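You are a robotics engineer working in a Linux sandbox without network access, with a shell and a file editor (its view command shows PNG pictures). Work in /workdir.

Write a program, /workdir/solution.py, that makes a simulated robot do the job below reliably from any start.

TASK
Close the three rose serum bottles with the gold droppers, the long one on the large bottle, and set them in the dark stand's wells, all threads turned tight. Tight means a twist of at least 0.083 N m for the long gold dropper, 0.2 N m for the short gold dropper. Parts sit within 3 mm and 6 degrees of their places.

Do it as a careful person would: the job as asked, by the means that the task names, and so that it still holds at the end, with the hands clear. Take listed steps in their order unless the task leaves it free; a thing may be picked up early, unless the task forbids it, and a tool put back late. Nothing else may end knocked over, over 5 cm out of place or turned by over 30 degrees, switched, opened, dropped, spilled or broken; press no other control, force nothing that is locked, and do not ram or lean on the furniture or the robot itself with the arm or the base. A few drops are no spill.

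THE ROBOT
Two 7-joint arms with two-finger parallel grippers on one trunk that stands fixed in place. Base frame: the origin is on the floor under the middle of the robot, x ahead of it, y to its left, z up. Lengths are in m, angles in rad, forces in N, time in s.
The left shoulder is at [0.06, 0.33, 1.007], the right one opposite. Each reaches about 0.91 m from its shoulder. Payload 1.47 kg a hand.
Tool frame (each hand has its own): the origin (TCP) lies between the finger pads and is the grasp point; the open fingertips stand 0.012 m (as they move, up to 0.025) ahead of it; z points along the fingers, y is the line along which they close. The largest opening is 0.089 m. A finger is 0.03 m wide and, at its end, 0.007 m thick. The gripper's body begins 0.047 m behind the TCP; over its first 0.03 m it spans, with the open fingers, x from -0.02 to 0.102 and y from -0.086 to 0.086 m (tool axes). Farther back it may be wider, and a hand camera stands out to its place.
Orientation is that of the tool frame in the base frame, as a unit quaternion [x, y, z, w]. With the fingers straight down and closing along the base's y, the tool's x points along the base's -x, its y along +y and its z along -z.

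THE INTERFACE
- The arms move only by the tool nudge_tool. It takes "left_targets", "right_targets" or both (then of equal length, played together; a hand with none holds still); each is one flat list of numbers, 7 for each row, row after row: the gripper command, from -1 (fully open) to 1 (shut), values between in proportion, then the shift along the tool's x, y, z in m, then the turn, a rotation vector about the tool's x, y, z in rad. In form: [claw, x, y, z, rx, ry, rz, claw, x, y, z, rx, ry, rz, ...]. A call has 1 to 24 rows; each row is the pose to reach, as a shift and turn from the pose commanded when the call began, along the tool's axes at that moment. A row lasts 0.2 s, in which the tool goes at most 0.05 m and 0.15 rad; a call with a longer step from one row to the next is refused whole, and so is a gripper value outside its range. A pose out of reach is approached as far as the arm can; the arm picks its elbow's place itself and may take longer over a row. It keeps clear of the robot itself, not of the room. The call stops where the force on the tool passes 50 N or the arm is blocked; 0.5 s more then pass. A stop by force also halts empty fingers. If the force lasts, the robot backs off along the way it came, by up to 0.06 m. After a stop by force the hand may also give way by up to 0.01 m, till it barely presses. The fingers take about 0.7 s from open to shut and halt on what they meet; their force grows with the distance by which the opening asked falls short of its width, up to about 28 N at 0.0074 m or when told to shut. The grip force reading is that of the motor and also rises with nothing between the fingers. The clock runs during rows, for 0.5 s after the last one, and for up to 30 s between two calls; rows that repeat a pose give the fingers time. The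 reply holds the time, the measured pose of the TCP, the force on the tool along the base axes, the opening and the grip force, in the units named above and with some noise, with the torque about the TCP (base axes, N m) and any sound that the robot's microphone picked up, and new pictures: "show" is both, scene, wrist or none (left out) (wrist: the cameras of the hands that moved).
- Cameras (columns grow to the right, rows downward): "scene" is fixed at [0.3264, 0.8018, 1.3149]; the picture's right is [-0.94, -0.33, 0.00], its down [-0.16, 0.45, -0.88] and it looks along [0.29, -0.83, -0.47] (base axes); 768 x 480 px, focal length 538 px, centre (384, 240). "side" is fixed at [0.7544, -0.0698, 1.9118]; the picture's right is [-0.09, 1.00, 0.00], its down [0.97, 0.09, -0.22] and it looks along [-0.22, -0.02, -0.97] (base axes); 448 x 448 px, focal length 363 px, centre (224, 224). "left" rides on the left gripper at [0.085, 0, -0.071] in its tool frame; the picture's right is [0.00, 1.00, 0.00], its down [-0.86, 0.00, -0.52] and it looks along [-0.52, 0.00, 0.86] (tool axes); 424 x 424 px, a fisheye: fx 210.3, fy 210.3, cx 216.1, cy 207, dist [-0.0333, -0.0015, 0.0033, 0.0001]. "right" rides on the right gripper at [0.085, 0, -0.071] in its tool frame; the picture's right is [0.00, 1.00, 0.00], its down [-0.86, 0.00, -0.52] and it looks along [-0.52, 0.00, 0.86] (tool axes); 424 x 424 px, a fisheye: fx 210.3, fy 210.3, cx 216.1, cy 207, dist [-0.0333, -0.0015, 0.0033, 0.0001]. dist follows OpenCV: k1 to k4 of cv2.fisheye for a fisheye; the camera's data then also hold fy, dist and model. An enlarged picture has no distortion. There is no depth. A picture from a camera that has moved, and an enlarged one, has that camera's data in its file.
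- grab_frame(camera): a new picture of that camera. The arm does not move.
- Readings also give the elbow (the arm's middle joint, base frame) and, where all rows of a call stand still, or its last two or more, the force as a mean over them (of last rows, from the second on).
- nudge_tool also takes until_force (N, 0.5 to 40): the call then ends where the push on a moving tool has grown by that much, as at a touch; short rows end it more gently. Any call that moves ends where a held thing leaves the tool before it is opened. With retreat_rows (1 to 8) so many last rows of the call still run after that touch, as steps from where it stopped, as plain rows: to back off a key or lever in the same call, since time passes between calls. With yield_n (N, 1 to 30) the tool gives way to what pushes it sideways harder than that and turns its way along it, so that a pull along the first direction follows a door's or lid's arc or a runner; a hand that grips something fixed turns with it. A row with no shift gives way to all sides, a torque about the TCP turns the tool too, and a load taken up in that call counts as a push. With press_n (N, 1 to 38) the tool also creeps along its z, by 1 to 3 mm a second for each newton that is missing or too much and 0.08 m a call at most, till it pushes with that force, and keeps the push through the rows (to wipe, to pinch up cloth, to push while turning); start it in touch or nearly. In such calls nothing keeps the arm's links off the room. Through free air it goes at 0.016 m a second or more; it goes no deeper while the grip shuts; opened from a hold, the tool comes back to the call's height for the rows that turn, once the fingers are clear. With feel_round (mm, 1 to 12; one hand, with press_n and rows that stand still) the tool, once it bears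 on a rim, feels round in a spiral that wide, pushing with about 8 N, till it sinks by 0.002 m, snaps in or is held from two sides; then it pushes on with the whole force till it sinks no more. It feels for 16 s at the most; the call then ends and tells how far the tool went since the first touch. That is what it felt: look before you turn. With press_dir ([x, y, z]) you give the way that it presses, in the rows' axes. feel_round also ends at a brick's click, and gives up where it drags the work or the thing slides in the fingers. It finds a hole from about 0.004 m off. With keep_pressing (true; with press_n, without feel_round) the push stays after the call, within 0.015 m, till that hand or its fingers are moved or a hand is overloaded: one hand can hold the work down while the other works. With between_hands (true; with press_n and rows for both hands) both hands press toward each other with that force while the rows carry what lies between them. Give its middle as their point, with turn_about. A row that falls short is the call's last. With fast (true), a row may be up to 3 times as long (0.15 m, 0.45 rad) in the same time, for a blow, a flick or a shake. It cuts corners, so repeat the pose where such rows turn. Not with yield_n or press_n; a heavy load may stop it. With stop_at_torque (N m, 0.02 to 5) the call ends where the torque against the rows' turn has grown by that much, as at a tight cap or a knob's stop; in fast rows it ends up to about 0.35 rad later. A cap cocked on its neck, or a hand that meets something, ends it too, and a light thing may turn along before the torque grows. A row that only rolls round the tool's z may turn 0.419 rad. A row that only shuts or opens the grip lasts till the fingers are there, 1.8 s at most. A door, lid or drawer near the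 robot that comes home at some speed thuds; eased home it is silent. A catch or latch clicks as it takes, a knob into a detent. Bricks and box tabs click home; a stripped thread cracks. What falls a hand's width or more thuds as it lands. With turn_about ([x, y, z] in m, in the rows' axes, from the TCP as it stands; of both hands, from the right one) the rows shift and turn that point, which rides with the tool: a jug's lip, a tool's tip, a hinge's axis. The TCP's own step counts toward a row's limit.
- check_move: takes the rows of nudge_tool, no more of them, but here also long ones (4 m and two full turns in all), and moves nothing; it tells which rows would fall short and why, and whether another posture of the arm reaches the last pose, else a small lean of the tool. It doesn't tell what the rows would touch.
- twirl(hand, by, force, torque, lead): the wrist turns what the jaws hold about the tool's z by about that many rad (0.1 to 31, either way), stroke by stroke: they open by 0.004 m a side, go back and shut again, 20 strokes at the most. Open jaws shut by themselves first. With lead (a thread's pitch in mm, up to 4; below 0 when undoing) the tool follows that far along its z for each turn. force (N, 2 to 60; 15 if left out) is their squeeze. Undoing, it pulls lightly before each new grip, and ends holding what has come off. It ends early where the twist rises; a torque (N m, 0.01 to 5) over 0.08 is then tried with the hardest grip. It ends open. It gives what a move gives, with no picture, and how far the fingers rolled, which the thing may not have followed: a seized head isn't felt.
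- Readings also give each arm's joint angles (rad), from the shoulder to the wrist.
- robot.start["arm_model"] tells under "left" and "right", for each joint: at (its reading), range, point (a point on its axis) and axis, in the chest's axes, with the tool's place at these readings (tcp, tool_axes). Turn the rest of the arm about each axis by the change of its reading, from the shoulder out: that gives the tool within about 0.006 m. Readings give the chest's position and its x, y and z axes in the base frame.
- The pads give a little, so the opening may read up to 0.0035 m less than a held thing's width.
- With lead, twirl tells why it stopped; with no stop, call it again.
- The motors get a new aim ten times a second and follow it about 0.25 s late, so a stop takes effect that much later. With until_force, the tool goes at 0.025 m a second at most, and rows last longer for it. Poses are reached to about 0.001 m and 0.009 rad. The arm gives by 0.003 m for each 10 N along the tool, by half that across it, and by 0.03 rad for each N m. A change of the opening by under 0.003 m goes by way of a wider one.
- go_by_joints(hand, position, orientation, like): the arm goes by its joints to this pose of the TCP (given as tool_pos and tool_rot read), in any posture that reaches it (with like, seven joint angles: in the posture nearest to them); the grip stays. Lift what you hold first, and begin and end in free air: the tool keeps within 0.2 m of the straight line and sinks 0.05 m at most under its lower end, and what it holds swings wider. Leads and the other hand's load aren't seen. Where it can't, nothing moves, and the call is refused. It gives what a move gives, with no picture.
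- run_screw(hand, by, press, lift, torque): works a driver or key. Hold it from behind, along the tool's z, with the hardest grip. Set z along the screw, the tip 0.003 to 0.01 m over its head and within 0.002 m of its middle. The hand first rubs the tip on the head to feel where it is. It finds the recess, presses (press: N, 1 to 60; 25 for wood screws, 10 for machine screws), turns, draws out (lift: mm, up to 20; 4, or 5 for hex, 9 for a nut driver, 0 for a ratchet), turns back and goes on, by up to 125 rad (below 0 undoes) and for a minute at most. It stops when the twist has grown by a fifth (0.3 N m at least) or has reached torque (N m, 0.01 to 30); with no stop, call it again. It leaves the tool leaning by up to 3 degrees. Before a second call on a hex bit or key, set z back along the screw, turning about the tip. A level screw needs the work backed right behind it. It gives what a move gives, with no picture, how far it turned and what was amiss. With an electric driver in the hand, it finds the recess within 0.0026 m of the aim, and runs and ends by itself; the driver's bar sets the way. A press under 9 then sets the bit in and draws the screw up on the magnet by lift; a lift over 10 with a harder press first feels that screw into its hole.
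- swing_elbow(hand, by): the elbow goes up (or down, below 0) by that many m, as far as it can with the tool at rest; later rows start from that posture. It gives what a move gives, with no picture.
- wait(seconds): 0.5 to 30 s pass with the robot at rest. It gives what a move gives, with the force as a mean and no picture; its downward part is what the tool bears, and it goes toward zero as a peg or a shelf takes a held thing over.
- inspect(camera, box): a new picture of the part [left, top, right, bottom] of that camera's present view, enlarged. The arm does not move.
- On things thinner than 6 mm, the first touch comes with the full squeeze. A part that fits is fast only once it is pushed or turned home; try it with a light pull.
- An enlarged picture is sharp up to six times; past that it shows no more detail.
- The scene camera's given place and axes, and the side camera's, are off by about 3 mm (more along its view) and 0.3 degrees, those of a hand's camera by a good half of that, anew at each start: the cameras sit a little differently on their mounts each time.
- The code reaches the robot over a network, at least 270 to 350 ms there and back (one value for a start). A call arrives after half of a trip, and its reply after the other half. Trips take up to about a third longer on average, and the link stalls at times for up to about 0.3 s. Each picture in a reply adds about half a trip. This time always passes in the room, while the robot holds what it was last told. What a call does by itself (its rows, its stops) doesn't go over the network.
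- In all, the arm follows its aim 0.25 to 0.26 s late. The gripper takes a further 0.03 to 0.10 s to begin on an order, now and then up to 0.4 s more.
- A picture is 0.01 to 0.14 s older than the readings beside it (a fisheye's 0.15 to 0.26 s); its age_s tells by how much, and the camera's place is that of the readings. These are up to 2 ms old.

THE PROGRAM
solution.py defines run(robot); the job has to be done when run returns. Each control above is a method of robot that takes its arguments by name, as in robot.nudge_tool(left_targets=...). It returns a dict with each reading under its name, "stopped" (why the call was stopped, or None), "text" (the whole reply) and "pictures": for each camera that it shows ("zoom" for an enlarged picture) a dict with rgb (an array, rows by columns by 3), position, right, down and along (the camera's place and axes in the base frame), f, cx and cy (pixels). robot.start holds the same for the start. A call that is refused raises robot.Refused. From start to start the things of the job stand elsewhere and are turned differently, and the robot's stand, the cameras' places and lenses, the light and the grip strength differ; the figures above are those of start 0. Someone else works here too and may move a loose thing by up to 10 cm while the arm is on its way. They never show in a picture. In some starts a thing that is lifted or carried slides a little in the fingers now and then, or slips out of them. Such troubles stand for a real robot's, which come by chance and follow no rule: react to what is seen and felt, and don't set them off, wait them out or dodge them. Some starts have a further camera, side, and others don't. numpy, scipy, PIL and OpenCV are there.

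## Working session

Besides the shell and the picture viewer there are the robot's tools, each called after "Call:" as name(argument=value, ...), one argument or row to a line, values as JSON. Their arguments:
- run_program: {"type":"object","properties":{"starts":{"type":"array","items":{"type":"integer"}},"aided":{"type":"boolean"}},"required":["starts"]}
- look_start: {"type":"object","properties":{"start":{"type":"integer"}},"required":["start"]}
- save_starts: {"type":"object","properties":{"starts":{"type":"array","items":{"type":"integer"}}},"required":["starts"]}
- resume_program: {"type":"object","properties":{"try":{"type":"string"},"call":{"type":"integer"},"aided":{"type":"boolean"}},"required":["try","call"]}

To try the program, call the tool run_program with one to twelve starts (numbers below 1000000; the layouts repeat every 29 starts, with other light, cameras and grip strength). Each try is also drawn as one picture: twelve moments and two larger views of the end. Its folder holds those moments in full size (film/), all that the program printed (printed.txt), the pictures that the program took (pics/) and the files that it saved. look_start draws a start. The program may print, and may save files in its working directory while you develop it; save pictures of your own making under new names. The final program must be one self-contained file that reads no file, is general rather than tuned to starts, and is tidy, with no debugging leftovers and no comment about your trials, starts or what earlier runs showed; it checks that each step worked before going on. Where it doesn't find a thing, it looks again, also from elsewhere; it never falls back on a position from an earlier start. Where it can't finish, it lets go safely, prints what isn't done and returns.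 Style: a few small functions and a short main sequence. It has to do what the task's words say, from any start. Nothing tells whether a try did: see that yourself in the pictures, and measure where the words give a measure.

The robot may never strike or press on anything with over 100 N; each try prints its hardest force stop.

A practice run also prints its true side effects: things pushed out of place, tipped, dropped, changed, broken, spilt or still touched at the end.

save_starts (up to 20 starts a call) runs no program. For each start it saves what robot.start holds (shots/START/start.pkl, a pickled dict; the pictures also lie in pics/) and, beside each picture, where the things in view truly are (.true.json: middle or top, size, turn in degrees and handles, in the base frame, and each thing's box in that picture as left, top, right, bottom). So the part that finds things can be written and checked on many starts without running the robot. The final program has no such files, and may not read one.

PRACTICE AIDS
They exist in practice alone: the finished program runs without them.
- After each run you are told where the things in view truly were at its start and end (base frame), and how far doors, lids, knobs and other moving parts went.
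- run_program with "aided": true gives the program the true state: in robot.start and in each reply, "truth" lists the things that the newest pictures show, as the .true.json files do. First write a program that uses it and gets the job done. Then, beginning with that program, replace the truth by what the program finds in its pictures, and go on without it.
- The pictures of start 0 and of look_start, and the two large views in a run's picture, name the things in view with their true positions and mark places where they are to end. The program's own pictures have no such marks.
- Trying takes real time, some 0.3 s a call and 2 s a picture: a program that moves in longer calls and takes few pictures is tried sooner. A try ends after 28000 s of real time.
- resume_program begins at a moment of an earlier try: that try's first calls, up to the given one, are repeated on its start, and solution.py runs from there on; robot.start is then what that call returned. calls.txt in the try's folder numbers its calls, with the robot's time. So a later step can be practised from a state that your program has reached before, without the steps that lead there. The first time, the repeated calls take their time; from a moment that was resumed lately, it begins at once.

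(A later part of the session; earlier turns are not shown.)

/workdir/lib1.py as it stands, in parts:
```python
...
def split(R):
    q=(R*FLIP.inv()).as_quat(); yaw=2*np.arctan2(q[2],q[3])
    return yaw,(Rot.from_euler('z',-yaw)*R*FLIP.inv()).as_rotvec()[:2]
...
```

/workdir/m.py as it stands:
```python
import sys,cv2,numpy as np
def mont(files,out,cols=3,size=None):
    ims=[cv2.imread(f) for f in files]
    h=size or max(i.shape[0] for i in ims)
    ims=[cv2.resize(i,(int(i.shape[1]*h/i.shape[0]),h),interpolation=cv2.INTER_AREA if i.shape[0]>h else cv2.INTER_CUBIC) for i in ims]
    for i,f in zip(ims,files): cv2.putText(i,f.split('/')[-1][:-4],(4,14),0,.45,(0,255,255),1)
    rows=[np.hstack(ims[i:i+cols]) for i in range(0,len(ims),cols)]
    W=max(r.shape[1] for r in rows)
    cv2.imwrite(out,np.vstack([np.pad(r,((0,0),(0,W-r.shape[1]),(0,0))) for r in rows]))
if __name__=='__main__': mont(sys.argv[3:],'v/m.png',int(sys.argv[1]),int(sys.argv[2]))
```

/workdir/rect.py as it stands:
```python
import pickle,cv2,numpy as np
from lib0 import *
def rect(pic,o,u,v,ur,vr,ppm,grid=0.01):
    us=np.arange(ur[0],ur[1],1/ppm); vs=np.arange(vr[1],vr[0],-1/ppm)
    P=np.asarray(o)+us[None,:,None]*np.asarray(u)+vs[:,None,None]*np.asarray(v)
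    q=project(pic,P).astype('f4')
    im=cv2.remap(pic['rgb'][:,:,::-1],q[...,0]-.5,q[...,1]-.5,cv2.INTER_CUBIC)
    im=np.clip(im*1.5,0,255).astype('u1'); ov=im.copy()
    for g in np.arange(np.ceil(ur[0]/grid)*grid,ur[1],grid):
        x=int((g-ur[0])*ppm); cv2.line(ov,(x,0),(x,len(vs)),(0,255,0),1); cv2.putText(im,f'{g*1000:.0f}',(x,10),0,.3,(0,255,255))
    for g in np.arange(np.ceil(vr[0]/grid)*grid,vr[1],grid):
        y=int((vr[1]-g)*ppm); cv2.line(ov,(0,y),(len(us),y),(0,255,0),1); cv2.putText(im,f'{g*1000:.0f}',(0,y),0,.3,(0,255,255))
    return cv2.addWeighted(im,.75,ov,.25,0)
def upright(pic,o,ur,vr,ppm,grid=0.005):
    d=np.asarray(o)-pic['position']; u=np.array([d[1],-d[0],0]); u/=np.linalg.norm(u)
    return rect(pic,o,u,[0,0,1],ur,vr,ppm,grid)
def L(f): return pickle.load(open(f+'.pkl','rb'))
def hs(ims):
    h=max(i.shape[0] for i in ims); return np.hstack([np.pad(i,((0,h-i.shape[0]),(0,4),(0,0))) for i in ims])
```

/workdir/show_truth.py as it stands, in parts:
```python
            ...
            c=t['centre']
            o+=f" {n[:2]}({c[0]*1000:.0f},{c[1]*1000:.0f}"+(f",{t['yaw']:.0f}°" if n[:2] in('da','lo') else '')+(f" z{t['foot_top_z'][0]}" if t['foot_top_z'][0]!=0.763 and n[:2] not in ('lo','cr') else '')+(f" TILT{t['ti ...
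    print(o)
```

Call:
run_program(
  starts=[0,8,15,23],
  aided=true,
)

```text
start 0: the program ran to its end; ended at 202 s after 102 calls; force stops 0; side effects: none; picture: runs/006_start0/film.png
truly, at the start (base frame, m): dark wooden stand middle [0.682, 0.311, 0.773], turned -95.0 degrees; large rose serum bottle middle [0.581, 0.007, 0.819], turned -16.0 degrees; small rose serum bottle middle [0.594, 0.199, 0.792], turned 134.0 degrees; small rose serum bottle middle [0.546, 0.225, 0.784], turned 81.0 degrees; long gold dropper middle [0.71, -0.167, 0.831], turned -91.0 degrees; short gold dropper middle [0.711, -0.119, 0.857], turned -91.0 degrees; short gold dropper middle [0.709, -0.215, 0.857], turned -91.0 degrees
truly, at the end (base frame, m): dark wooden stand middle [0.682, 0.311, 0.773], turned -95.0 degrees; large rose serum bottle middle [0.581, 0.007, 0.819], turned -16.0 degrees; small rose serum bottle middle [0.594, 0.199, 0.792], turned 134.0 degrees; small rose serum bottle middle [0.546, 0.225, 0.784], turned 81.0 degrees; long gold dropper middle [0.71, -0.167, 0.831], turned -91.0 degrees; short gold dropper middle [0.711, -0.119, 0.857], turned -91.0 degrees; short gold dropper middle [0.709, -0.215, 0.857], turned -91.0 degrees
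truly, parts that move: dropper teat slides from 0 (shut) to 2 (open) mm: -0 at the start, -0 to -0 on the way, -0 at the end; kitchen scale tare button slides from 0 (shut) to 2 (open) mm: -0 at the start, -0 to -0 on the way, -0 at the end

start 8: the program ran to its end; ended at 191 s after 102 calls; force stops 0; side effects: none; picture: runs/006_start8/film.png
truly, at the start (base frame, m): dark wooden stand middle [0.609, 0.169, 0.773], turned 111.0 degrees; large rose serum bottle middle [0.563, 0.323, 0.819], turned 100.0 degrees; small rose serum bottle middle [0.618, -0.063, 0.792], turned 79.0 degrees; small rose serum bottle middle [0.785, 0.222, 0.776], turned -83.0 degrees; long gold dropper middle [0.693, -0.104, 0.831], turned -90.0 degrees; short gold dropper middle [0.692, -0.056, 0.857], turned -90.0 degrees; short gold dropper middle [0.693, -0.152, 0.857], turned -90.0 degrees; dropper teat middle [0.693, -0.154, 0.896], slid to -0.0 (shut 0.0, open 0.002); dropper teat middle [0.693, -0.15, 0.896], slid to -0.0 (shut 0.0, open 0.002); dropper teat middle [0.693, -0.106, 0.898], slid to -0.0 (shut 0.0, open 0.002); dropper teat middle [0.693, -0.102, 0.898], slid to -0.0 (shut 0.0, open 0.002); dropper teat middle [0.692, -0.058, 0.896], slid to -0.0 (shut 0.0, open 0.002); dropper teat middle [0.692, -0.054, 0.896], slid to -0.0 (shut 0.0, open 0.002)
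truly, at the end (base frame, m): dark wooden stand middle [0.609, 0.169, 0.773], turned 111.0 degrees; large rose serum bottle middle [0.563, 0.323, 0.819], turned 100.0 degrees; small rose serum bottle middle [0.618, -0.063, 0.792], turned 79.0 degrees; small rose serum bottle middle [0.785, 0.222, 0.776], turned -83.0 degrees; long gold dropper middle [0.693, -0.104, 0.831], turned -90.0 degrees; short gold dropper middle [0.692, -0.056, 0.857], turned -90.0 degrees; short gold dropper middle [0.693, -0.152, 0.857], turned -90.0 degrees
truly, parts that move: dropper teat slides from 0 (shut) to 2 (open) mm: -0 at the start, -0 to -0 on the way, -0 at the end; kitchen scale tare button slides from 0 (shut) to 2 (open) mm: -0 at the start, -0 to -0 on the way, -0 at the end

start 15: the program ran to its end; ended at 201 s after 104 calls; force stops 0; side effects: none; picture: runs/006_start15/film.png
truly, at the start (base frame, m): dark wooden stand middle [0.668, -0.028, 0.773], turned -5.0 degrees; large rose serum bottle middle [0.679, 0.064, 0.819], turned -163.0 degrees; small rose serum bottle middle [0.622, 0.207, 0.792], turned -23.0 degrees; small rose serum bottle middle [0.781, 0.178, 0.784], turned 180.0 degrees; long gold dropper middle [0.7, -0.25, 0.831], turned -90.0 degrees; short gold dropper middle [0.7, -0.202, 0.857], turned -90.0 degrees; short gold dropper middle [0.7, -0.298, 0.857], turned -90.0 degrees
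truly, at the end (base frame, m): dark wooden stand middle [0.668, -0.028, 0.773], turned -5.0 degrees; large rose serum bottle middle [0.679, 0.064, 0.819], turned -163.0 degrees; small rose serum bottle middle [0.622, 0.207, 0.792], turned -23.0 degrees; small rose serum bottle middle [0.781, 0.178, 0.784], turned 180.0 degrees; long gold dropper middle [0.7, -0.25, 0.831], turned -90.0 degrees; short gold dropper middle [0.7, -0.202, 0.857], turned -90.0 degrees; short gold dropper middle [0.7, -0.298, 0.857], turned -90.0 degrees; dropper teat middle [0.7, -0.3, 0.896], slid to -0.0 (shut 0.0, open 0.002); dropper teat middle [0.7, -0.296, 0.896], slid to -0.0 (shut 0.0, open 0.002)
truly, parts that move: dropper teat slides from 0 (shut) to 2 (open) mm: -0 at the start, -0 to -0 on the way, -0 at the end; kitchen scale tare button slides from 0 (shut) to 2 (open) mm: -0 at the start, -0 to -0 on the way, -0 at the end

start 23: the program ran to its end; ended at 184 s after 100 calls; force stops 0; side effects: none; picture: runs/006_start23/film.png
truly, at the start (base frame, m): dark wooden stand middle [0.571, 0.121, 0.773], turned 144.0 degrees; large rose serum bottle middle [0.546, 0.327, 0.819], turned 33.0 degrees; small rose serum bottle middle [0.694, 0.283, 0.779], turned 127.0 degrees; small rose serum bottle middle [0.641, 0.342, 0.792], turned -15.0 degrees; long gold dropper middle [0.607, -0.127, 0.831], turned -89.0 degrees; short gold dropper middle [0.606, -0.079, 0.857], turned -89.0 degrees; short gold dropper middle [0.607, -0.175, 0.857], turned -89.0 degrees; dropper teat middle [0.607, -0.173, 0.896], slid to -0.0 (shut 0.0, open 0.002); dropper teat middle [0.607, -0.125, 0.898], slid to -0.0 (shut 0.0, open 0.002); dropper teat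 middle [0.606, -0.081, 0.896], slid to -0.0 (shut 0.0, open 0.002); dropper teat middle [0.606, -0.077, 0.896], slid to -0.0 (shut 0.0, open 0.002); pipette holder middle [0.607, -0.127, 0.815], turned -89.0 degrees; cream work board middle [0.57, 0.072, 0.759], turned -89.0 degrees; empty spare bottle middle [0.734, 0.271, 0.79], turned -50.0 degrees; empty spare bottle middle [0.735, 0.312, 0.79], turned -90.0 degrees; dropper teat middle [0.7, 0.376, 0.766], slid to -0.0 (shut 0.0, open 0.002)
truly, at the end (base frame, m): dark wooden stand middle [0.571, 0.121, 0.773], turned 144.0 degrees; large rose serum bottle middle [0.546, 0.327, 0.819], turned 33.0 degrees; small rose serum bottle middle [0.694, 0.283, 0.779], turned 127.0 degrees; small rose serum bottle middle [0.641, 0.342, 0.792], turned -15.0 degrees; long gold dropper middle [0.607, -0.127, 0.831], turned -89.0 degrees; short gold dropper middle [0.606, -0.079, 0.857], turned -89.0 degrees; short gold dropper middle [0.607, -0.175, 0.857], turned -89.0 degrees
truly, parts that move: dropper teat slides from 0 (shut) to 2 (open) mm: -0 at the start, -0 to -0 on the way, -0 at the end; kitchen scale tare button slides from 0 (shut) to 2 (open) mm: -0 at the start, -0 to -0 on the way, -0 at the end
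```

```bash
cd /workdir; ls runs
```

```text
003_start1
004_start1
005_start1
006_start0
006_start15
006_start23
006_start8
```

```bash
cd /workdir; cat > t.py <<'E'
from lib1 import *; from rect import L
import glob
for s in (0,8):
  for f in sorted(glob.glob(f'runs/006_start{s}/ov*.pkl')):
    p,d=L(f[:-4]); h='left' if 'left' in f else 'right'
    R=Rot.from_quat(d[h+'_tool_rot'])
    print(s,h,round(split(R)[0],2),R.inv().apply(p['position']-d[h+'_tool_pos']),p['position']-d[h+'_tool_pos']-R.apply([0.085,0,-0.0705]),R.inv().apply(p['along']))
E
python3 t.py; grep -v None runs/006_start*/log.txt | grep move | cut -c1-300 | head; D=runs/006_start8; python3 m.py 4 400 $D/ov_*.png $D/fin_left*.png $D/cl_sm*.png
```

```text
0 left 0.7 [ 0.0857 -0.0004 -0.0706] [-0.0002 -0.0008  0.0001] [-0.5153  0.0007  0.857 ]
0 left 0.21 [ 0.0852 -0.0005 -0.0707] [-0.0001 -0.0005  0.0002] [-0.5144 -0.0017  0.8575]
0 left -3.15 [ 0.0852  0.0008 -0.0708] [ 0.0002 -0.0008  0.0003] [-0.5195  0.0009  0.8544]
0 right -0.5 [ 0.0846 -0.0003 -0.0701] [ 0.0002 -0.0004 -0.0004] [-0.5157 -0.0022  0.8568]
0 right -0.05 [ 0.0849 -0.0009 -0.07  ] [ 0.     -0.0009 -0.0005] [-0.5166 -0.0003  0.8563]
0 right -3.14 [ 0.0852  0.0009 -0.0699] [ 0.0002 -0.0009 -0.0006] [-0.5185  0.0009  0.855 ]
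8 left 0.7 [ 0.0864  0.     -0.0706] [-0.0011 -0.0008  0.0001] [-0.5173  0.0004  0.8558]
8 left 0.2 [ 0.0858 -0.0003 -0.0706] [-0.0007 -0.0004  0.0001] [-0.5178  0.0009  0.8554]
8 left -3.14 [ 0.0843  0.0009 -0.0705] [-0.0007 -0.0009 -0.    ] [-0.5169 -0.0025  0.856 ]
8 right -0.5 [ 0.0854 -0.0007 -0.0698] [-0.0007 -0.0004 -0.0007] [-0.5175 -0.0004  0.8557]
8 right -0.04 [ 0.0856 -0.0005 -0.0698] [-0.0007 -0.0005 -0.0007] [-0.5184  0.0018  0.8551]
8 right -3.14 [ 0.0843  0.0001 -0.0703] [-0.0007 -0.0001 -0.0002] [-0.5156  0.0009  0.8567]
```

View /workdir/v/m.png

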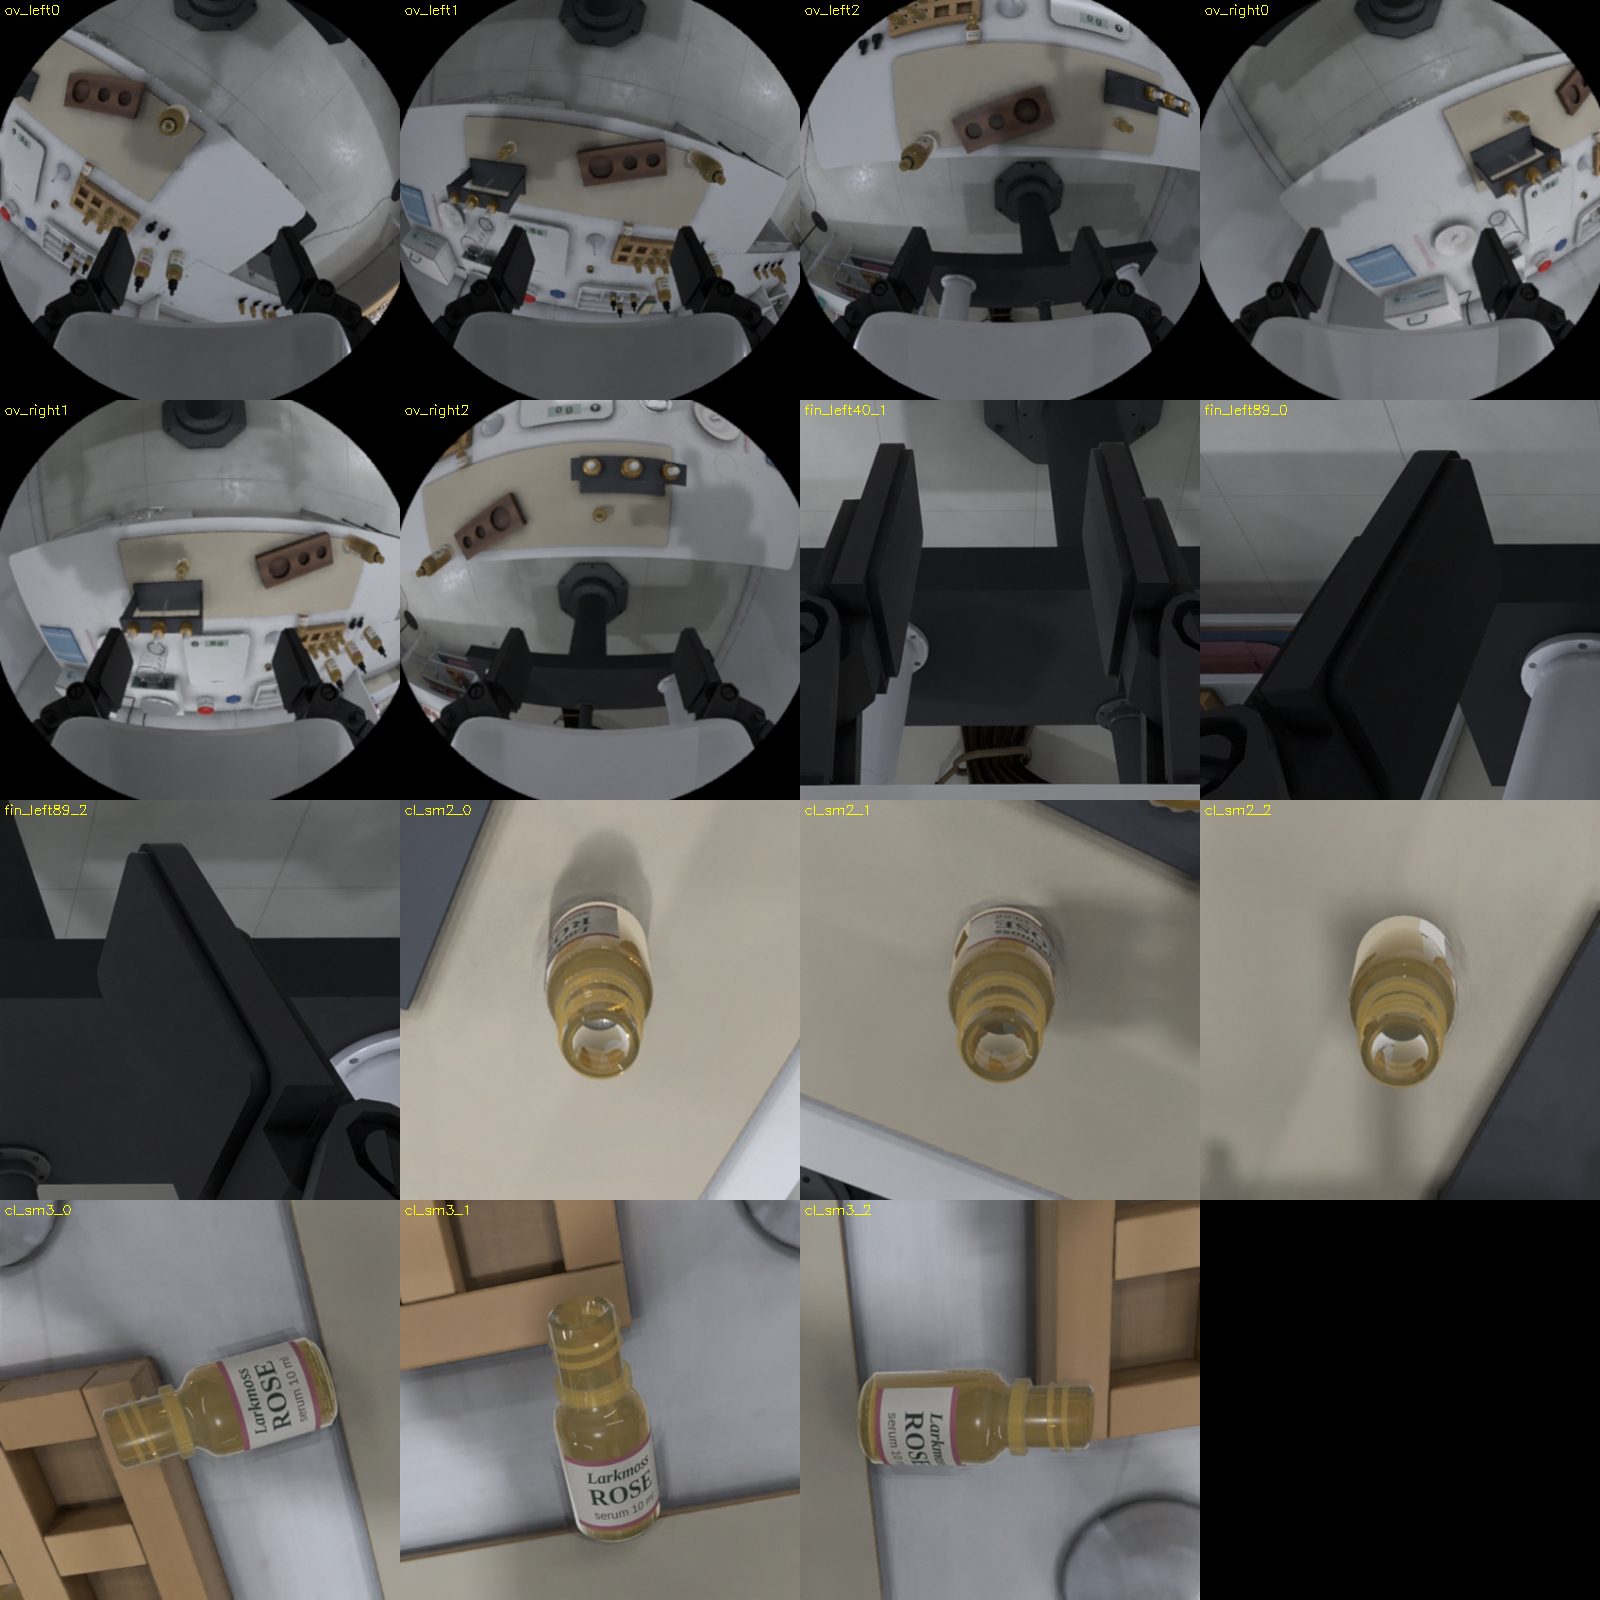

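```bash
cd /workdir; cat > vis.py <<'E'
import numpy as np, cv2, pickle
from scipy.spatial.transform import Rotation as Rot
np.set_printoptions(precision=4,suppress=True,linewidth=160)
MOUNT=np.array([0.085,0,-0.0705])
MOUNT_AXES=np.array([[0,1,0],[-0.856,0,-0.517],[-0.517,0,0.856]])
class View:
    def __init__(s,pic,tcp,shift=np.zeros(3)):
        s.pic=pic; s.axes=np.array([pic['right'],pic['down'],pic['along']])
        s.tool=Rot.from_matrix(s.axes.T@MOUNT_AXES); s.tcp=np.array(tcp)
        s.eye=s.tcp+s.tool.apply(MOUNT+shift)
        s.rgb=pic['rgb'].astype('f4')+4; s.cache={}
    def project(s,P):
        d=(np.asarray(P)-s.eye)@s.axes.T; p=s.pic
        if p.get('model')=='fisheye':
            r=np.maximum(np.hypot(d[...,0],d[...,1]),1e-9); t=np.arctan2(r,d[...,2])
            k=np.polyval([*p['dist'][::-1],1],t*t)*t/r
        else: k=1/d[...,2]
        return d[...,:2]*(k*p['f'])[...,None]+[p['cx']-.5,p['cy']-.5]
    def feature(s,f,blur=0):
        if (f,blur) not in s.cache:
            im=cv2.GaussianBlur(s.rgb,(0,0),max(blur,.5))
            s.cache[f,blur]=f(im[...,0],im[...,1],im[...,2]).astype('f4')
        return s.cache[f,blur]
def sample(im,uv):
    m=uv.reshape(-1,uv.shape[-2],2).astype('f4')
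    o=cv2.remap(im,m,None,cv2.INTER_LINEAR,borderMode=cv2.BORDER_CONSTANT,borderValue=(np.nan,)*4)
    return o.reshape(uv.shape[:-1]+im.shape[2:])
def yellow(r,g,b): return (g-b)/g-0.5*(r-g)/r
def red(r,g,b): return (r-g)/r
def dark(r,g,b): return -0.3*np.log(r+g+b)
def outline(view,parts,gap=5):
    hulls=[]
    for V in parts:
        uv=view.project(V); i=cv2.convexHull(uv.astype('f4'),returnPoints=False)[:,0]
        V,uv=V[i],uv[i]; e=np.roll(uv,-1,0)-uv; l=np.linalg.norm(e,axis=1)+1e-9
        n=e[:,::-1]*[1,-1]/l[:,None]; c=np.r_[0,np.cumsum(l)]
        t=np.arange(gap/2,c[-1],gap); j=np.searchsorted(c,t)-1; u=((t-c[j])/l[j])[:,None]
        hulls.append((V[j]*(1-u)+np.roll(V,-1,0)[j]*u,n[j],n,(n*uv).sum(1)))
    P,N=(np.vstack([h[k] for h in hulls]) for k in (0,1))
    out=view.project(P)+1.0*N
    keep=~np.any([(out@n.T<d).all(1) for _,_,n,d in hulls],0)
    return P[keep],N[keep]
def contrast(view,P,N,feat,probe,cap=0.15):
    uv=view.project(P); im=view.feature(feat,round(probe*0.5*2)/2)
    d=sample(im,uv-probe*N)-sample(im,uv+probe*N)
    return np.tanh(np.nan_to_num(d)/cap)
def search(score,x0,spread,rounds=12,n=200,seed=0):
    rs=np.random.RandomState(seed); best=np.array(x0,float); cov=np.diag(np.array(spread,float)**2)
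    for i in range(rounds):
        X=np.vstack([best,rs.multivariate_normal(best,cov,n)]); s=score(X,i/(rounds-1))
        top=X[np.argsort(-s)[:n//10]]; best=top[:5].mean(0) if i>3 else top[0]
        cov=0.3*cov+0.7*np.cov(top.T)*1.5
    return best,score(best[None],1.)[0]
def draw(view,P,col=(0,255,0),im=None,gain=1.6):
    if im is None: im=np.clip(view.pic['rgb'][:,:,::-1]*gain,0,255).astype('u1').copy()
    for u,v in view.project(P): 
        if 0<=u<im.shape[1]-1 and 0<=v<im.shape[0]-1: im[int(round(v)),int(round(u))]=col
    return im
def load(f,shift=np.zeros(3)):
    p,d=pickle.load(open(f,'rb'))
    h=min(('left','right'),key=lambda h:np.linalg.norm(p['position']-d[h+'_tool_pos']))
    v=View(p,d[h+'_tool_pos'],shift[h] if isinstance(shift,dict) else shift); v.d=d; v.h=h; v.w=d[h+'_gripper_width']
    return v
E
cat > t.py <<'E'
from vis import *
def plate(a,rho,t,y0,y1,back):
    an=np.linspace(0,np.pi/2,7)
    c=[(s*(a-rho+rho*np.cos(x)),t-rho+rho*np.sin(x)) for s in(1,-1) for x in an]+[(a,t-back),(-a,t-back)]
    return np.array([(x,y,z) for x,z in c for y in(y0,y1)])
def finger(g,w,s):
    a,rho,t,i,o,a2,rho2,t2,p=g/1000
    return [plate(a,rho,t,s*(w/2+i),s*(w/2+o),0.04),plate(a2,rho2,t2,s*(w/2+p),s*(w/2+i),0.04)]
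g=np.array([15.5,3,12,2,7,14.5,3,11,0.])
ims=[]
for s in (0,8,15,23):
  for h in ('left','right'):
    vs=[load(f'runs/006_start{s}/fin_{h}89_{k}.pkl') for k in(0,2)]
    O=[]
    for v,sg in zip(vs,(-1,1)):
        P,N=outline(v,[v.tcp+v.tool.apply(V) for V in finger(g,v.w,sg)],3); k=v.tool.inv().apply(P-v.tcp)[:,2]>0.002; O.append((P[k],N[k]))
    f=lambda X,u:np.mean([contrast(v,P-v.tool.apply(X)[:,None],N,dark,8-6*u).mean(-1) for v,(P,N) in zip(vs,O)],0)
    x,sc=search(f,[0,0,0],[.002]*3); print(s,h,x*1000,sc,vs[0].w)
    if h=='left': ims.append(np.vstack([cv2.resize(draw(v,P-v.tool.apply(x),gain=2.5)[20:220,120:340] if sg<0 else draw(v,P-v.tool.apply(x),gain=2.5)[20:220,80:300],None,fx=1.8,fy=1.8,interpolation=0) for v,(P,N),sg in zip(vs,O,(-1,1))]))
cv2.imwrite('v/a.png',np.hstack(ims))
E
python3 t.py
```

```text
0 left [-3.998   0.0153  2.9103] 0.5758997 0.0889
0 right [ 2.1521  0.8143 -0.2301] 0.59393895 0.0887
8 left [-0.1409  0.9785  0.1639] 0.5701441 0.0888
8 right [-1.8212  0.7779  3.3509] 0.6040319 0.0888
15 left [-1.3934 -0.6634  1.6277] 0.602375 0.0888
15 right [-0.5956 -0.1155  0.3651] 0.56488645 0.089
23 left [-2.0585  0.6681  1.7995] 0.5641601 0.0887
23 right [-2.2617  0.3598  1.1463] 0.57815504 0.0888
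```

View /workdir/v/a.png

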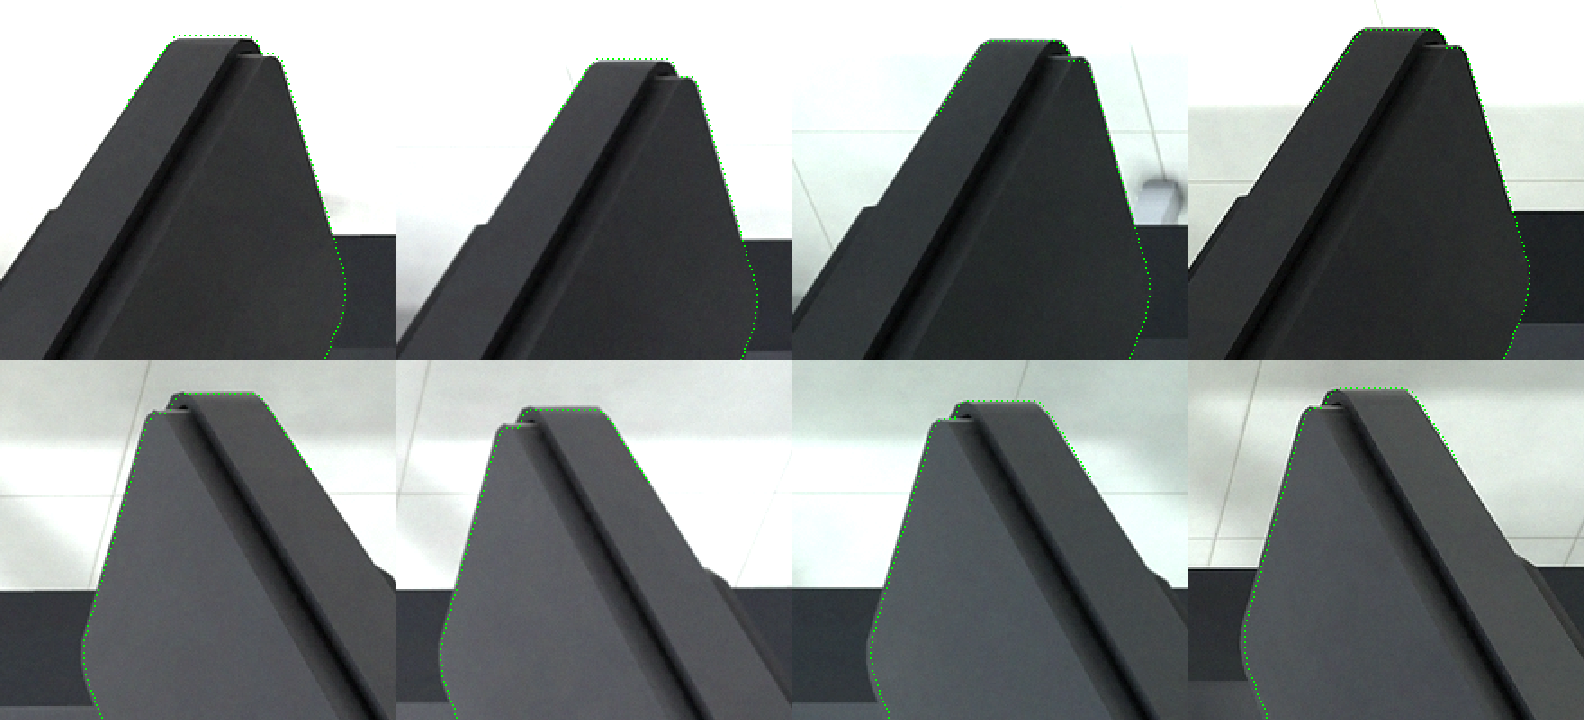

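```bash
cd /workdir; cat >> vis.py <<'E'
def bright(r,g,b): return -(r+g+b)/np.percentile(r+g+b,90)
def contrast(view,P,N,feat,probe,cap=0.15):
    uv=view.project(P); im=view.feature(feat,round(probe)/2)
    d=np.nan_to_num(sample(im,uv-probe*N)-sample(im,uv+probe*N))
    return d/(np.abs(d)+cap)
def plate(a,rho,t,y0,y1,back=0.04):
    an=np.linspace(0,np.pi/2,7)
    c=[(s*(a-rho+rho*np.cos(x)),t-rho+rho*np.sin(x)) for s in(1,-1) for x in an]+[(a,t-back),(-a,t-back)]
    return np.array([(x,y,z) for x,z in c for y in(y0,y1)])
def finger(g,w,s):
    a,rho,t,i,o,a2,rho2,t2,p=g/1000
    return [plate(a,rho,t,s*(w/2+i),s*(w/2+o)),plate(a2,rho2,t2,s*(w/2+p),s*(w/2+i))]
G=np.array([15.5,3,12,2,7,14.5,3,11,0.])
def calib(vs,g=G,x0=(0,0,0),sp=.002):
    O=[]
    for v,sg in zip(vs,(-1,1)):
        P,N=outline(v,[v.tcp+v.tool.apply(V) for V in finger(g,v.w,sg)],3); k=v.tool.inv().apply(P-v.tcp)[:,2]>0.002; O.append((P[k],N[k]))
    f=lambda X,u:np.mean([contrast(v,P-v.tool.apply(X)[:,None],N,bright,2+10*(1-u)**2,0.3).mean(-1) for v,(P,N) in zip(vs,O)],0)
    return search(f,x0,[sp]*3,rounds=18)
def lathe(*prof):
    a=np.linspace(0,2*np.pi,48,endpoint=False)
    return np.vstack([np.c_[r*np.cos(a),r*np.sin(a),np.full(48,h)] for r,h in prof])/1000
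def box(x,y,z): return np.array([(a,b,c) for a in x for b in y for c in z])/1000
SHAPE={'sm':[lathe((11,0),(12.4,2),(12.4,32),(11.3,35.5),(8.5,38.5)),lathe((9.6,39.5),(9.6,42.5)),lathe((8.3,38),(8.6,54),(7.9,58))],
 'la':[lathe((20,0),(22,2),(22,72),(20.5,80),(16,88),(11,92)),lathe((12,92),(12,96)),lathe((8.3,92),(8.6,108),(7.9,112))],
 'sh':[lathe((10.6,0),(10.6,15.5),(9,18))],'lo':[lathe((12,0),(12,2),(11,4),(11,17.5),(9.5,20))],
 'da':[box((-85,85),(-36,36),(0,20))]}
def place(V,X):
    X=np.atleast_2d(X); R=Rot.from_rotvec(X[:,3:]).as_matrix()
    return V@R.transpose(0,2,1)+X[:,None,:3]
def fit(vs,parts,pos,R,spread,feat,low=-1):
    for wide in (1,0.2):
        O=[]
        for v in vs:
            P,N=outline(v,[R.apply(V)+pos for V in parts]); k=R.inv().apply(P-pos)[:,2]>low; O.append((P[k]-pos,N[k]))
        def f(X,u): return np.mean([contrast(v,place(P,X)+pos,N,feat,2+12*wide*(1-u)**2).mean(-1) for v,(P,N) in zip(vs,O)],0)
        x,s=search(f,np.zeros(6),np.array(spread)*wide)
        pos=pos+x[:3]; R=Rot.from_rotvec(x[3:])*R
    return pos,R,s
E
cat > t.py <<'E'
from vis import *; import glob,re
ims=[]
for s in (0,8,15,23):
  sh={h:calib([load(f'runs/006_start{s}/fin_{h}89_{k}.pkl') for k in(0,2)])[0] for h in ('left','right')}
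  print(s,{h:x*1000 for h,x in sh.items()})
  for f in sorted(glob.glob(f'runs/006_start{s}/cl_*_0.pkl')):
    vs=[load(f.replace('_0.',f'_{j}.'),sh) for j in range(3)]; t=vs[0].d['target']; k=t['name'][:2]
    if t['tilt']: continue
    pos=np.r_[t['centre'][:2],0.867 if k in('sh','lo') else t['foot_top_z'][0]]; R=Rot.from_euler('z',t['yaw'],degrees=True)
    a=dict(spread=[.003,.003,.003,0,0,0.03*(k=='da')],feat=red if k=='da' else yellow,low={'sm':.03,'la':.06}.get(k,-1))
    p,R1,sc=fit(vs[::2],SHAPE[k],pos+[.002,-.002,.001],R,**a)
    p2,_,_=fit(vs[:2],SHAPE[k],p,R1,**a); p3,_,_=fit(vs[1:],SHAPE[k],p,R1,**a)
    print('  ',k,vs[0].h[0],np.round((p-pos)*1000,1),round(sc,2),'90deg pairs',np.round((p2-p)*1000,1),np.round((p3-p)*1000,1))
    if s in(0,15) and not f.endswith(('5_0.pkl',)): ims.append(draw(vs[0],outline(vs[0],[R1.apply(V)+p for V in SHAPE[k]],3)[0]))
while len(ims)%4: ims.append(ims[0]*0)
cv2.imwrite('v/a.png',np.vstack([np.hstack(ims[i:i+4]) for i in range(0,len(ims),4)]))
E
time python3 t.py
```

```text
0 {'left': array([-3.975 ,  0.0862,  2.8614]), 'right': array([ 2.1821,  0.8991, -0.3874])}
   da l [-0.1 -0.2 -1. ] 0.49 90deg pairs [-0.4  0.2  0.6] [-0.4 -0.   0.6]
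   la l [-0.7 -0.1  1.3] 0.4 90deg pairs [-0.2 -0.  -0.6] [-0.1 -0.4 -0.8]
   lo r [ 0.3 -0.4 -1.6] 0.32 90deg pairs [ 0.1 -0.3  1.7] [-0.4  0.6  1.5]
   sh r [-0.5 -0.9  0. ] 0.5 90deg pairs [-0.2  0.4 -0.3] [-0.1  0.3  0.4]
   sh r [-0.1 -0.5  0.2] 0.5 90deg pairs [-0.   0.3 -0.6] [ 0.   0.2 -0. ]
   sm l [-0.5 -0.7  0.6] 0.44 90deg pairs [ 0.2  0.1 -0. ] [-0.2  0.2 -0.2]
   sm l [ 0.1 -0.3  1. ] 0.58 90deg pairs [ 0.   0.3 -0.3] [0.1 0.3 0.3]
8 {'left': array([-0.1531,  1.0527,  0.0845]), 'right': array([-1.857 ,  0.8707,  3.2561])}
   da l [0.5 0.6 0. ] 0.4 90deg pairs [-0.1  0.5 -0. ] [-1.1 -0.4 -1.5]
   la l [-0.3 -0.4  0.7] 0.43 90deg pairs [-0.1  0.2 -0.2] [0.  0.1 0.2]
   lo r [-0.8 -0.1 -0.5] 0.32 90deg pairs [ 1.1 -0.3  1.2] [0.8 0.6 0.8]
   sh r [ 0.3 -0.2  0.4] 0.45 90deg pairs [0.1 0.  0.4] [-0.2 -0.1 -0.2]
   sh r [-0.2 -0.2  1. ] 0.48 90deg pairs [-0.2  0.2 -0.2] [0.  0.2 0.3]
   sm r [ 0.8 -0.6  1.8] 0.43 90deg pairs [-0.1  0.4 -0.1] [-0.3  0.3  0.3]
15 {'left': array([-1.3888, -0.5704,  1.4374]), 'right': array([-0.5013,  0.0407,  0.1901])}
   da r [-0.1 -0.4 -0.1] 0.39 90deg pairs [ 0.   0.8 -1. ] [-0.5  0.1 -0.9]
   la l [-0.1  0.1  0.4] 0.36 90deg pairs [-0.  -0.2  0.2] [-0.5 -0.1 -0.4]
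   lo r [ 0.7  0.  -1.2] 0.3 90deg pairs [0.1 0.1 1.3] [-0.3  0.1  0.4]
   sh r [0.1 0.  0.2] 0.4 90deg pairs [0.2 0.3 0.2] [-0.3  0.2  0. ]
   sh r [-0.1  0.3 -0.1] 0.46 90deg pairs [ 0.2 -0.   0.3] [-0.3 -0.1 -0.3]
   sm l [-0.  -0.   0.9] 0.46 90deg pairs [-0.   0.2 -0.3] [ 0.1  0.  -0. ]
   sm l [-0.3 -0.   0.6] 0.52 90deg pairs [-0.  -0.1 -0.1] [ 0.  -0.1 -0.2]
23 {'left': array([-2.0976,  0.7819,  1.7082]), 'right': array([-2.1819,  0.3684,  0.7969])}
   da l [0.2 0.2 0.3] 0.39 90deg pairs [-0.1  0.5 -0.5] [-0.5 -0.1 -0.9]
   la l [0.2 0.3 0.3] 0.42 90deg pairs [ 0.  -0.2  0.5] [-0.2 -0.2 -0. ]
   lo r [-0.9 -0.9 -1.4] 0.3 90deg pairs [ 1.3 -0.1  1.1] [1.1 1.  0.9]
   sh r [ 0.5 -0.5  0.5] 0.48 90deg pairs [-0.1  0.  -0.2] [-0.  0.  0.]
   sh r [ 0.3 -0.4  0.4] 0.47 90deg pairs [ 0.1 -0.3  0.1] [ 0.1 -0.3 -0.4]
   sm l [ 0.  -0.1  0.6] 0.48 90deg pairs [0.  0.  0.4] [-0.2  0.1  0.3]
real	0m31.879s
user	0m30.357s
sys	0m0.518s
```

View /workdir/v/a.png

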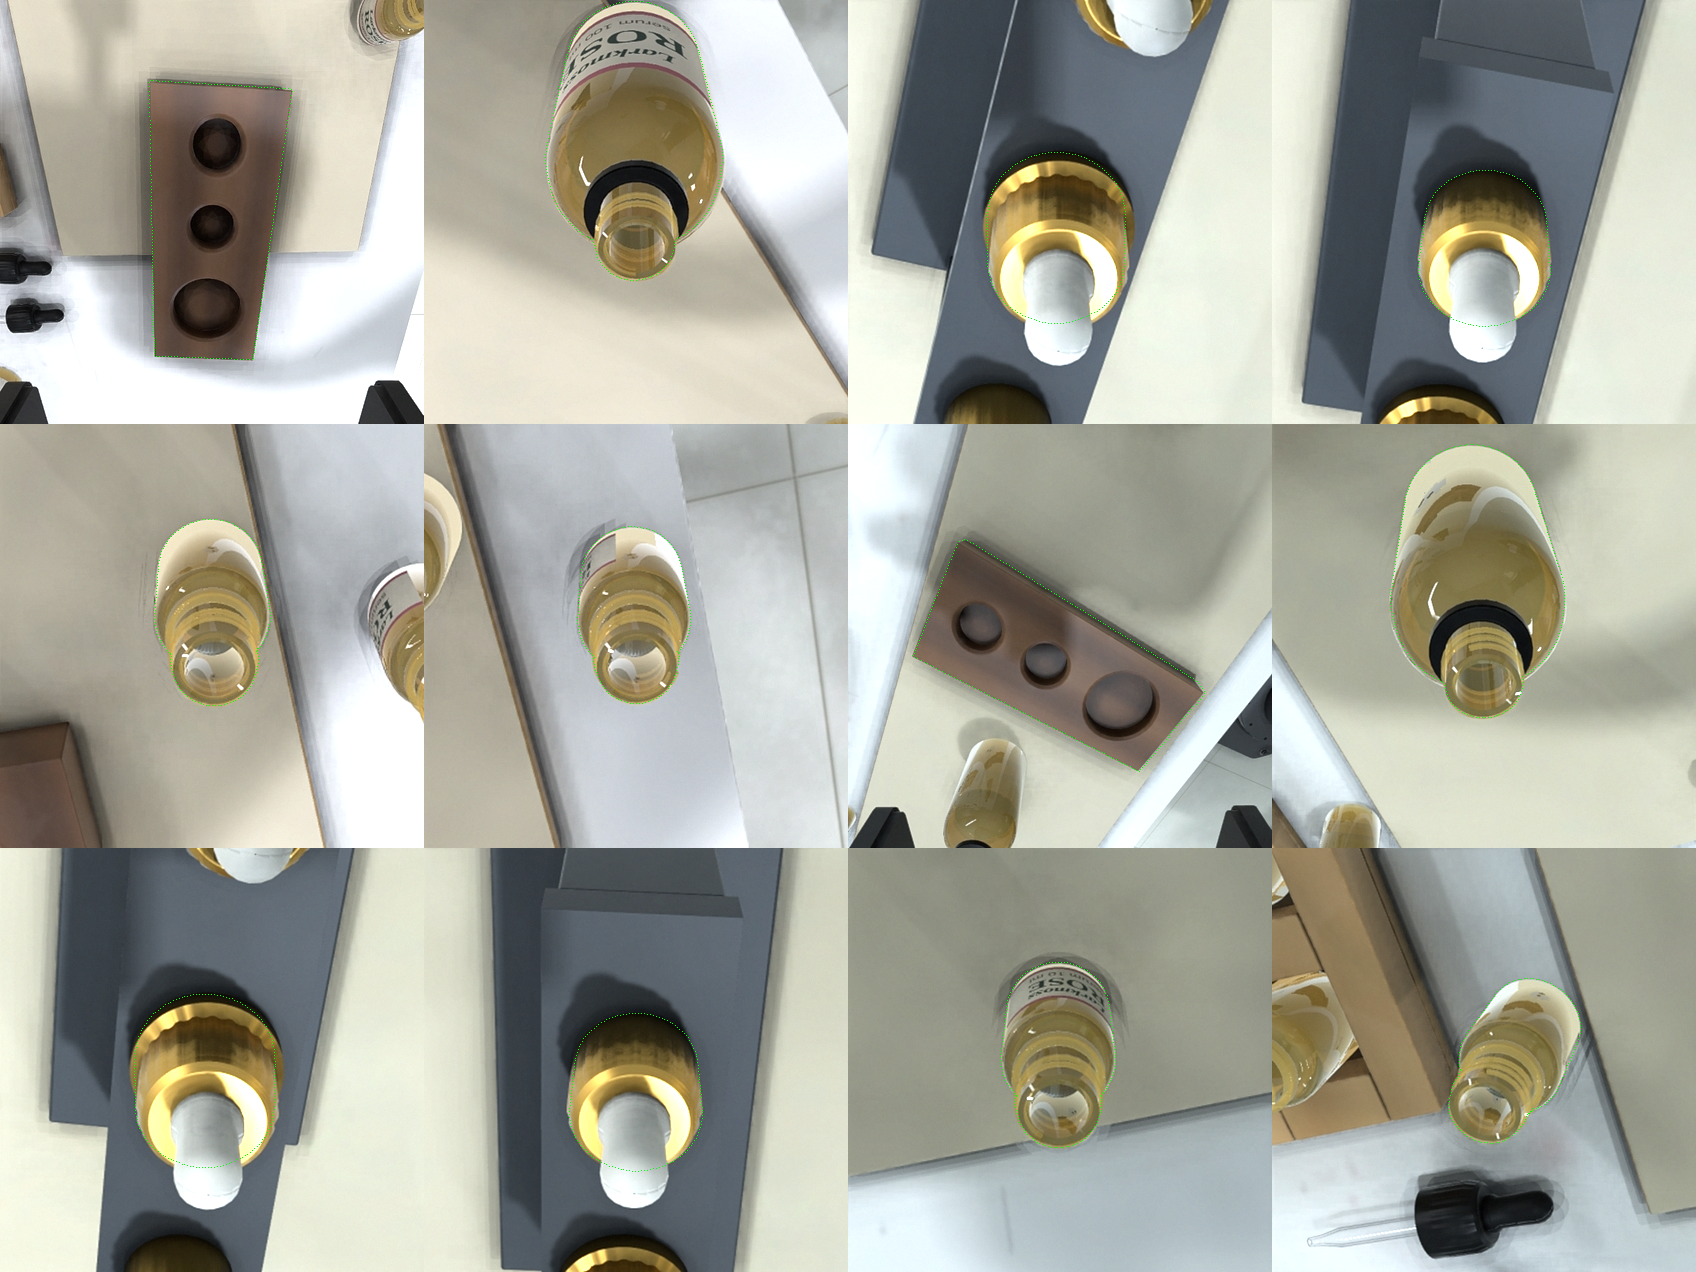

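```bash
cd /workdir; cat > t.py <<'E'
from vis import *; import glob,re
from scipy.optimize import minimize
import rect
data={}
for s in (0,8,15,23):
  sh={h:calib([load(f'runs/006_start{s}/fin_{h}89_{k}.pkl') for k in(0,2)])[0] for h in ('left','right')}
  for f in sorted(glob.glob(f'runs/006_start{s}/cl_*_0.pkl')):
    vs=[load(f.replace('_0.',f'_{j}.'),sh) for j in range(3)]; t=vs[0].d['target']; k=t['name'][:2]
    if t['tilt']: continue
    data.setdefault(k,[]).append([vs,np.r_[t['centre'][:2],0.867 if k in('sh','lo') else t['foot_top_z'][0]],Rot.from_euler('z',t['yaw'],degrees=True)])
pickle.dump(data,open('/tmp/data.pkl','wb'))
M={'lo':(lambda q:[lathe((q[0],q[1]),(q[0],q[2])),lathe((q[3],0),(q[3],q[4]),(q[5],q[6]))],[12.3,2.5,4,11,17.5,9.5,20]),
   'sh':(lambda q:[lathe((q[0],q[4]),(q[0],q[1]),(q[2],q[3]))],[10.6,15.5,9,18,0]),
   'da':(lambda q:[box((-q[0],q[0]),(-q[1],q[1]),(q[2],20)),box((-q[3],q[3]),(-q[4],q[4]),(0,5))],[85,36,5,84,35])}
for k,(mk,q) in M.items():
    feat=red if k=='da' else yellow
    D=data[k][:4]
    for it in range(2):
        for d in D:
            p,R,sc=fit(d[0],mk(q),d[1],d[2],[.001,.001,.0003*0,0,0,0.01*(k=='da')],feat); d[1]=p; d[2]=R
        def f(q): return -np.mean([contrast(v,*outline(v,[R.apply(V)+p for V in mk(q)],3),feat,2.5).mean() for vs,p,R in D for v in vs])
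        r=minimize(f,q,method='Nelder-Mead',options=dict(maxfev=250,initial_simplex=np.vstack([q,q+0.6*np.eye(len(q))]))); q=r.x
        print(k,np.round(q,1),r.fun)
ims=[]
for vs,p,R in data['da'][:2]:
    v=vs[0]; pic=dict(v.pic); pic['position']=v.eye
    ims.append(rect.rect(pic,p+[0,0,.02],R.apply([1,0,0]),R.apply([0,1,0]),(-.09,.09),(-.04,.04),8000,0.01))
cv2.imwrite('v/a.png',np.vstack(ims))
E
time python3 t.py
```

```text
lo [12.9  1.2  4.9 10.9 17.   9.9 20.3] -0.3747246265411377
lo [12.9  0.9  5.1 10.6 17.6 10.4 19.8] -0.5525502562522888
sh [10.5 14.4  9.5 18.3  0.6] -0.5097980499267578
sh [10.6 12.1 10.  17.1  0.7] -0.5161893963813782
da [84.6 35.9 14.  77.9 34.7] -0.47343841195106506
da [84.6 35.9 14.5 78.  34.7] -0.4735506772994995
real	0m46.069s
user	0m43.460s
sys	0m1.748s
```

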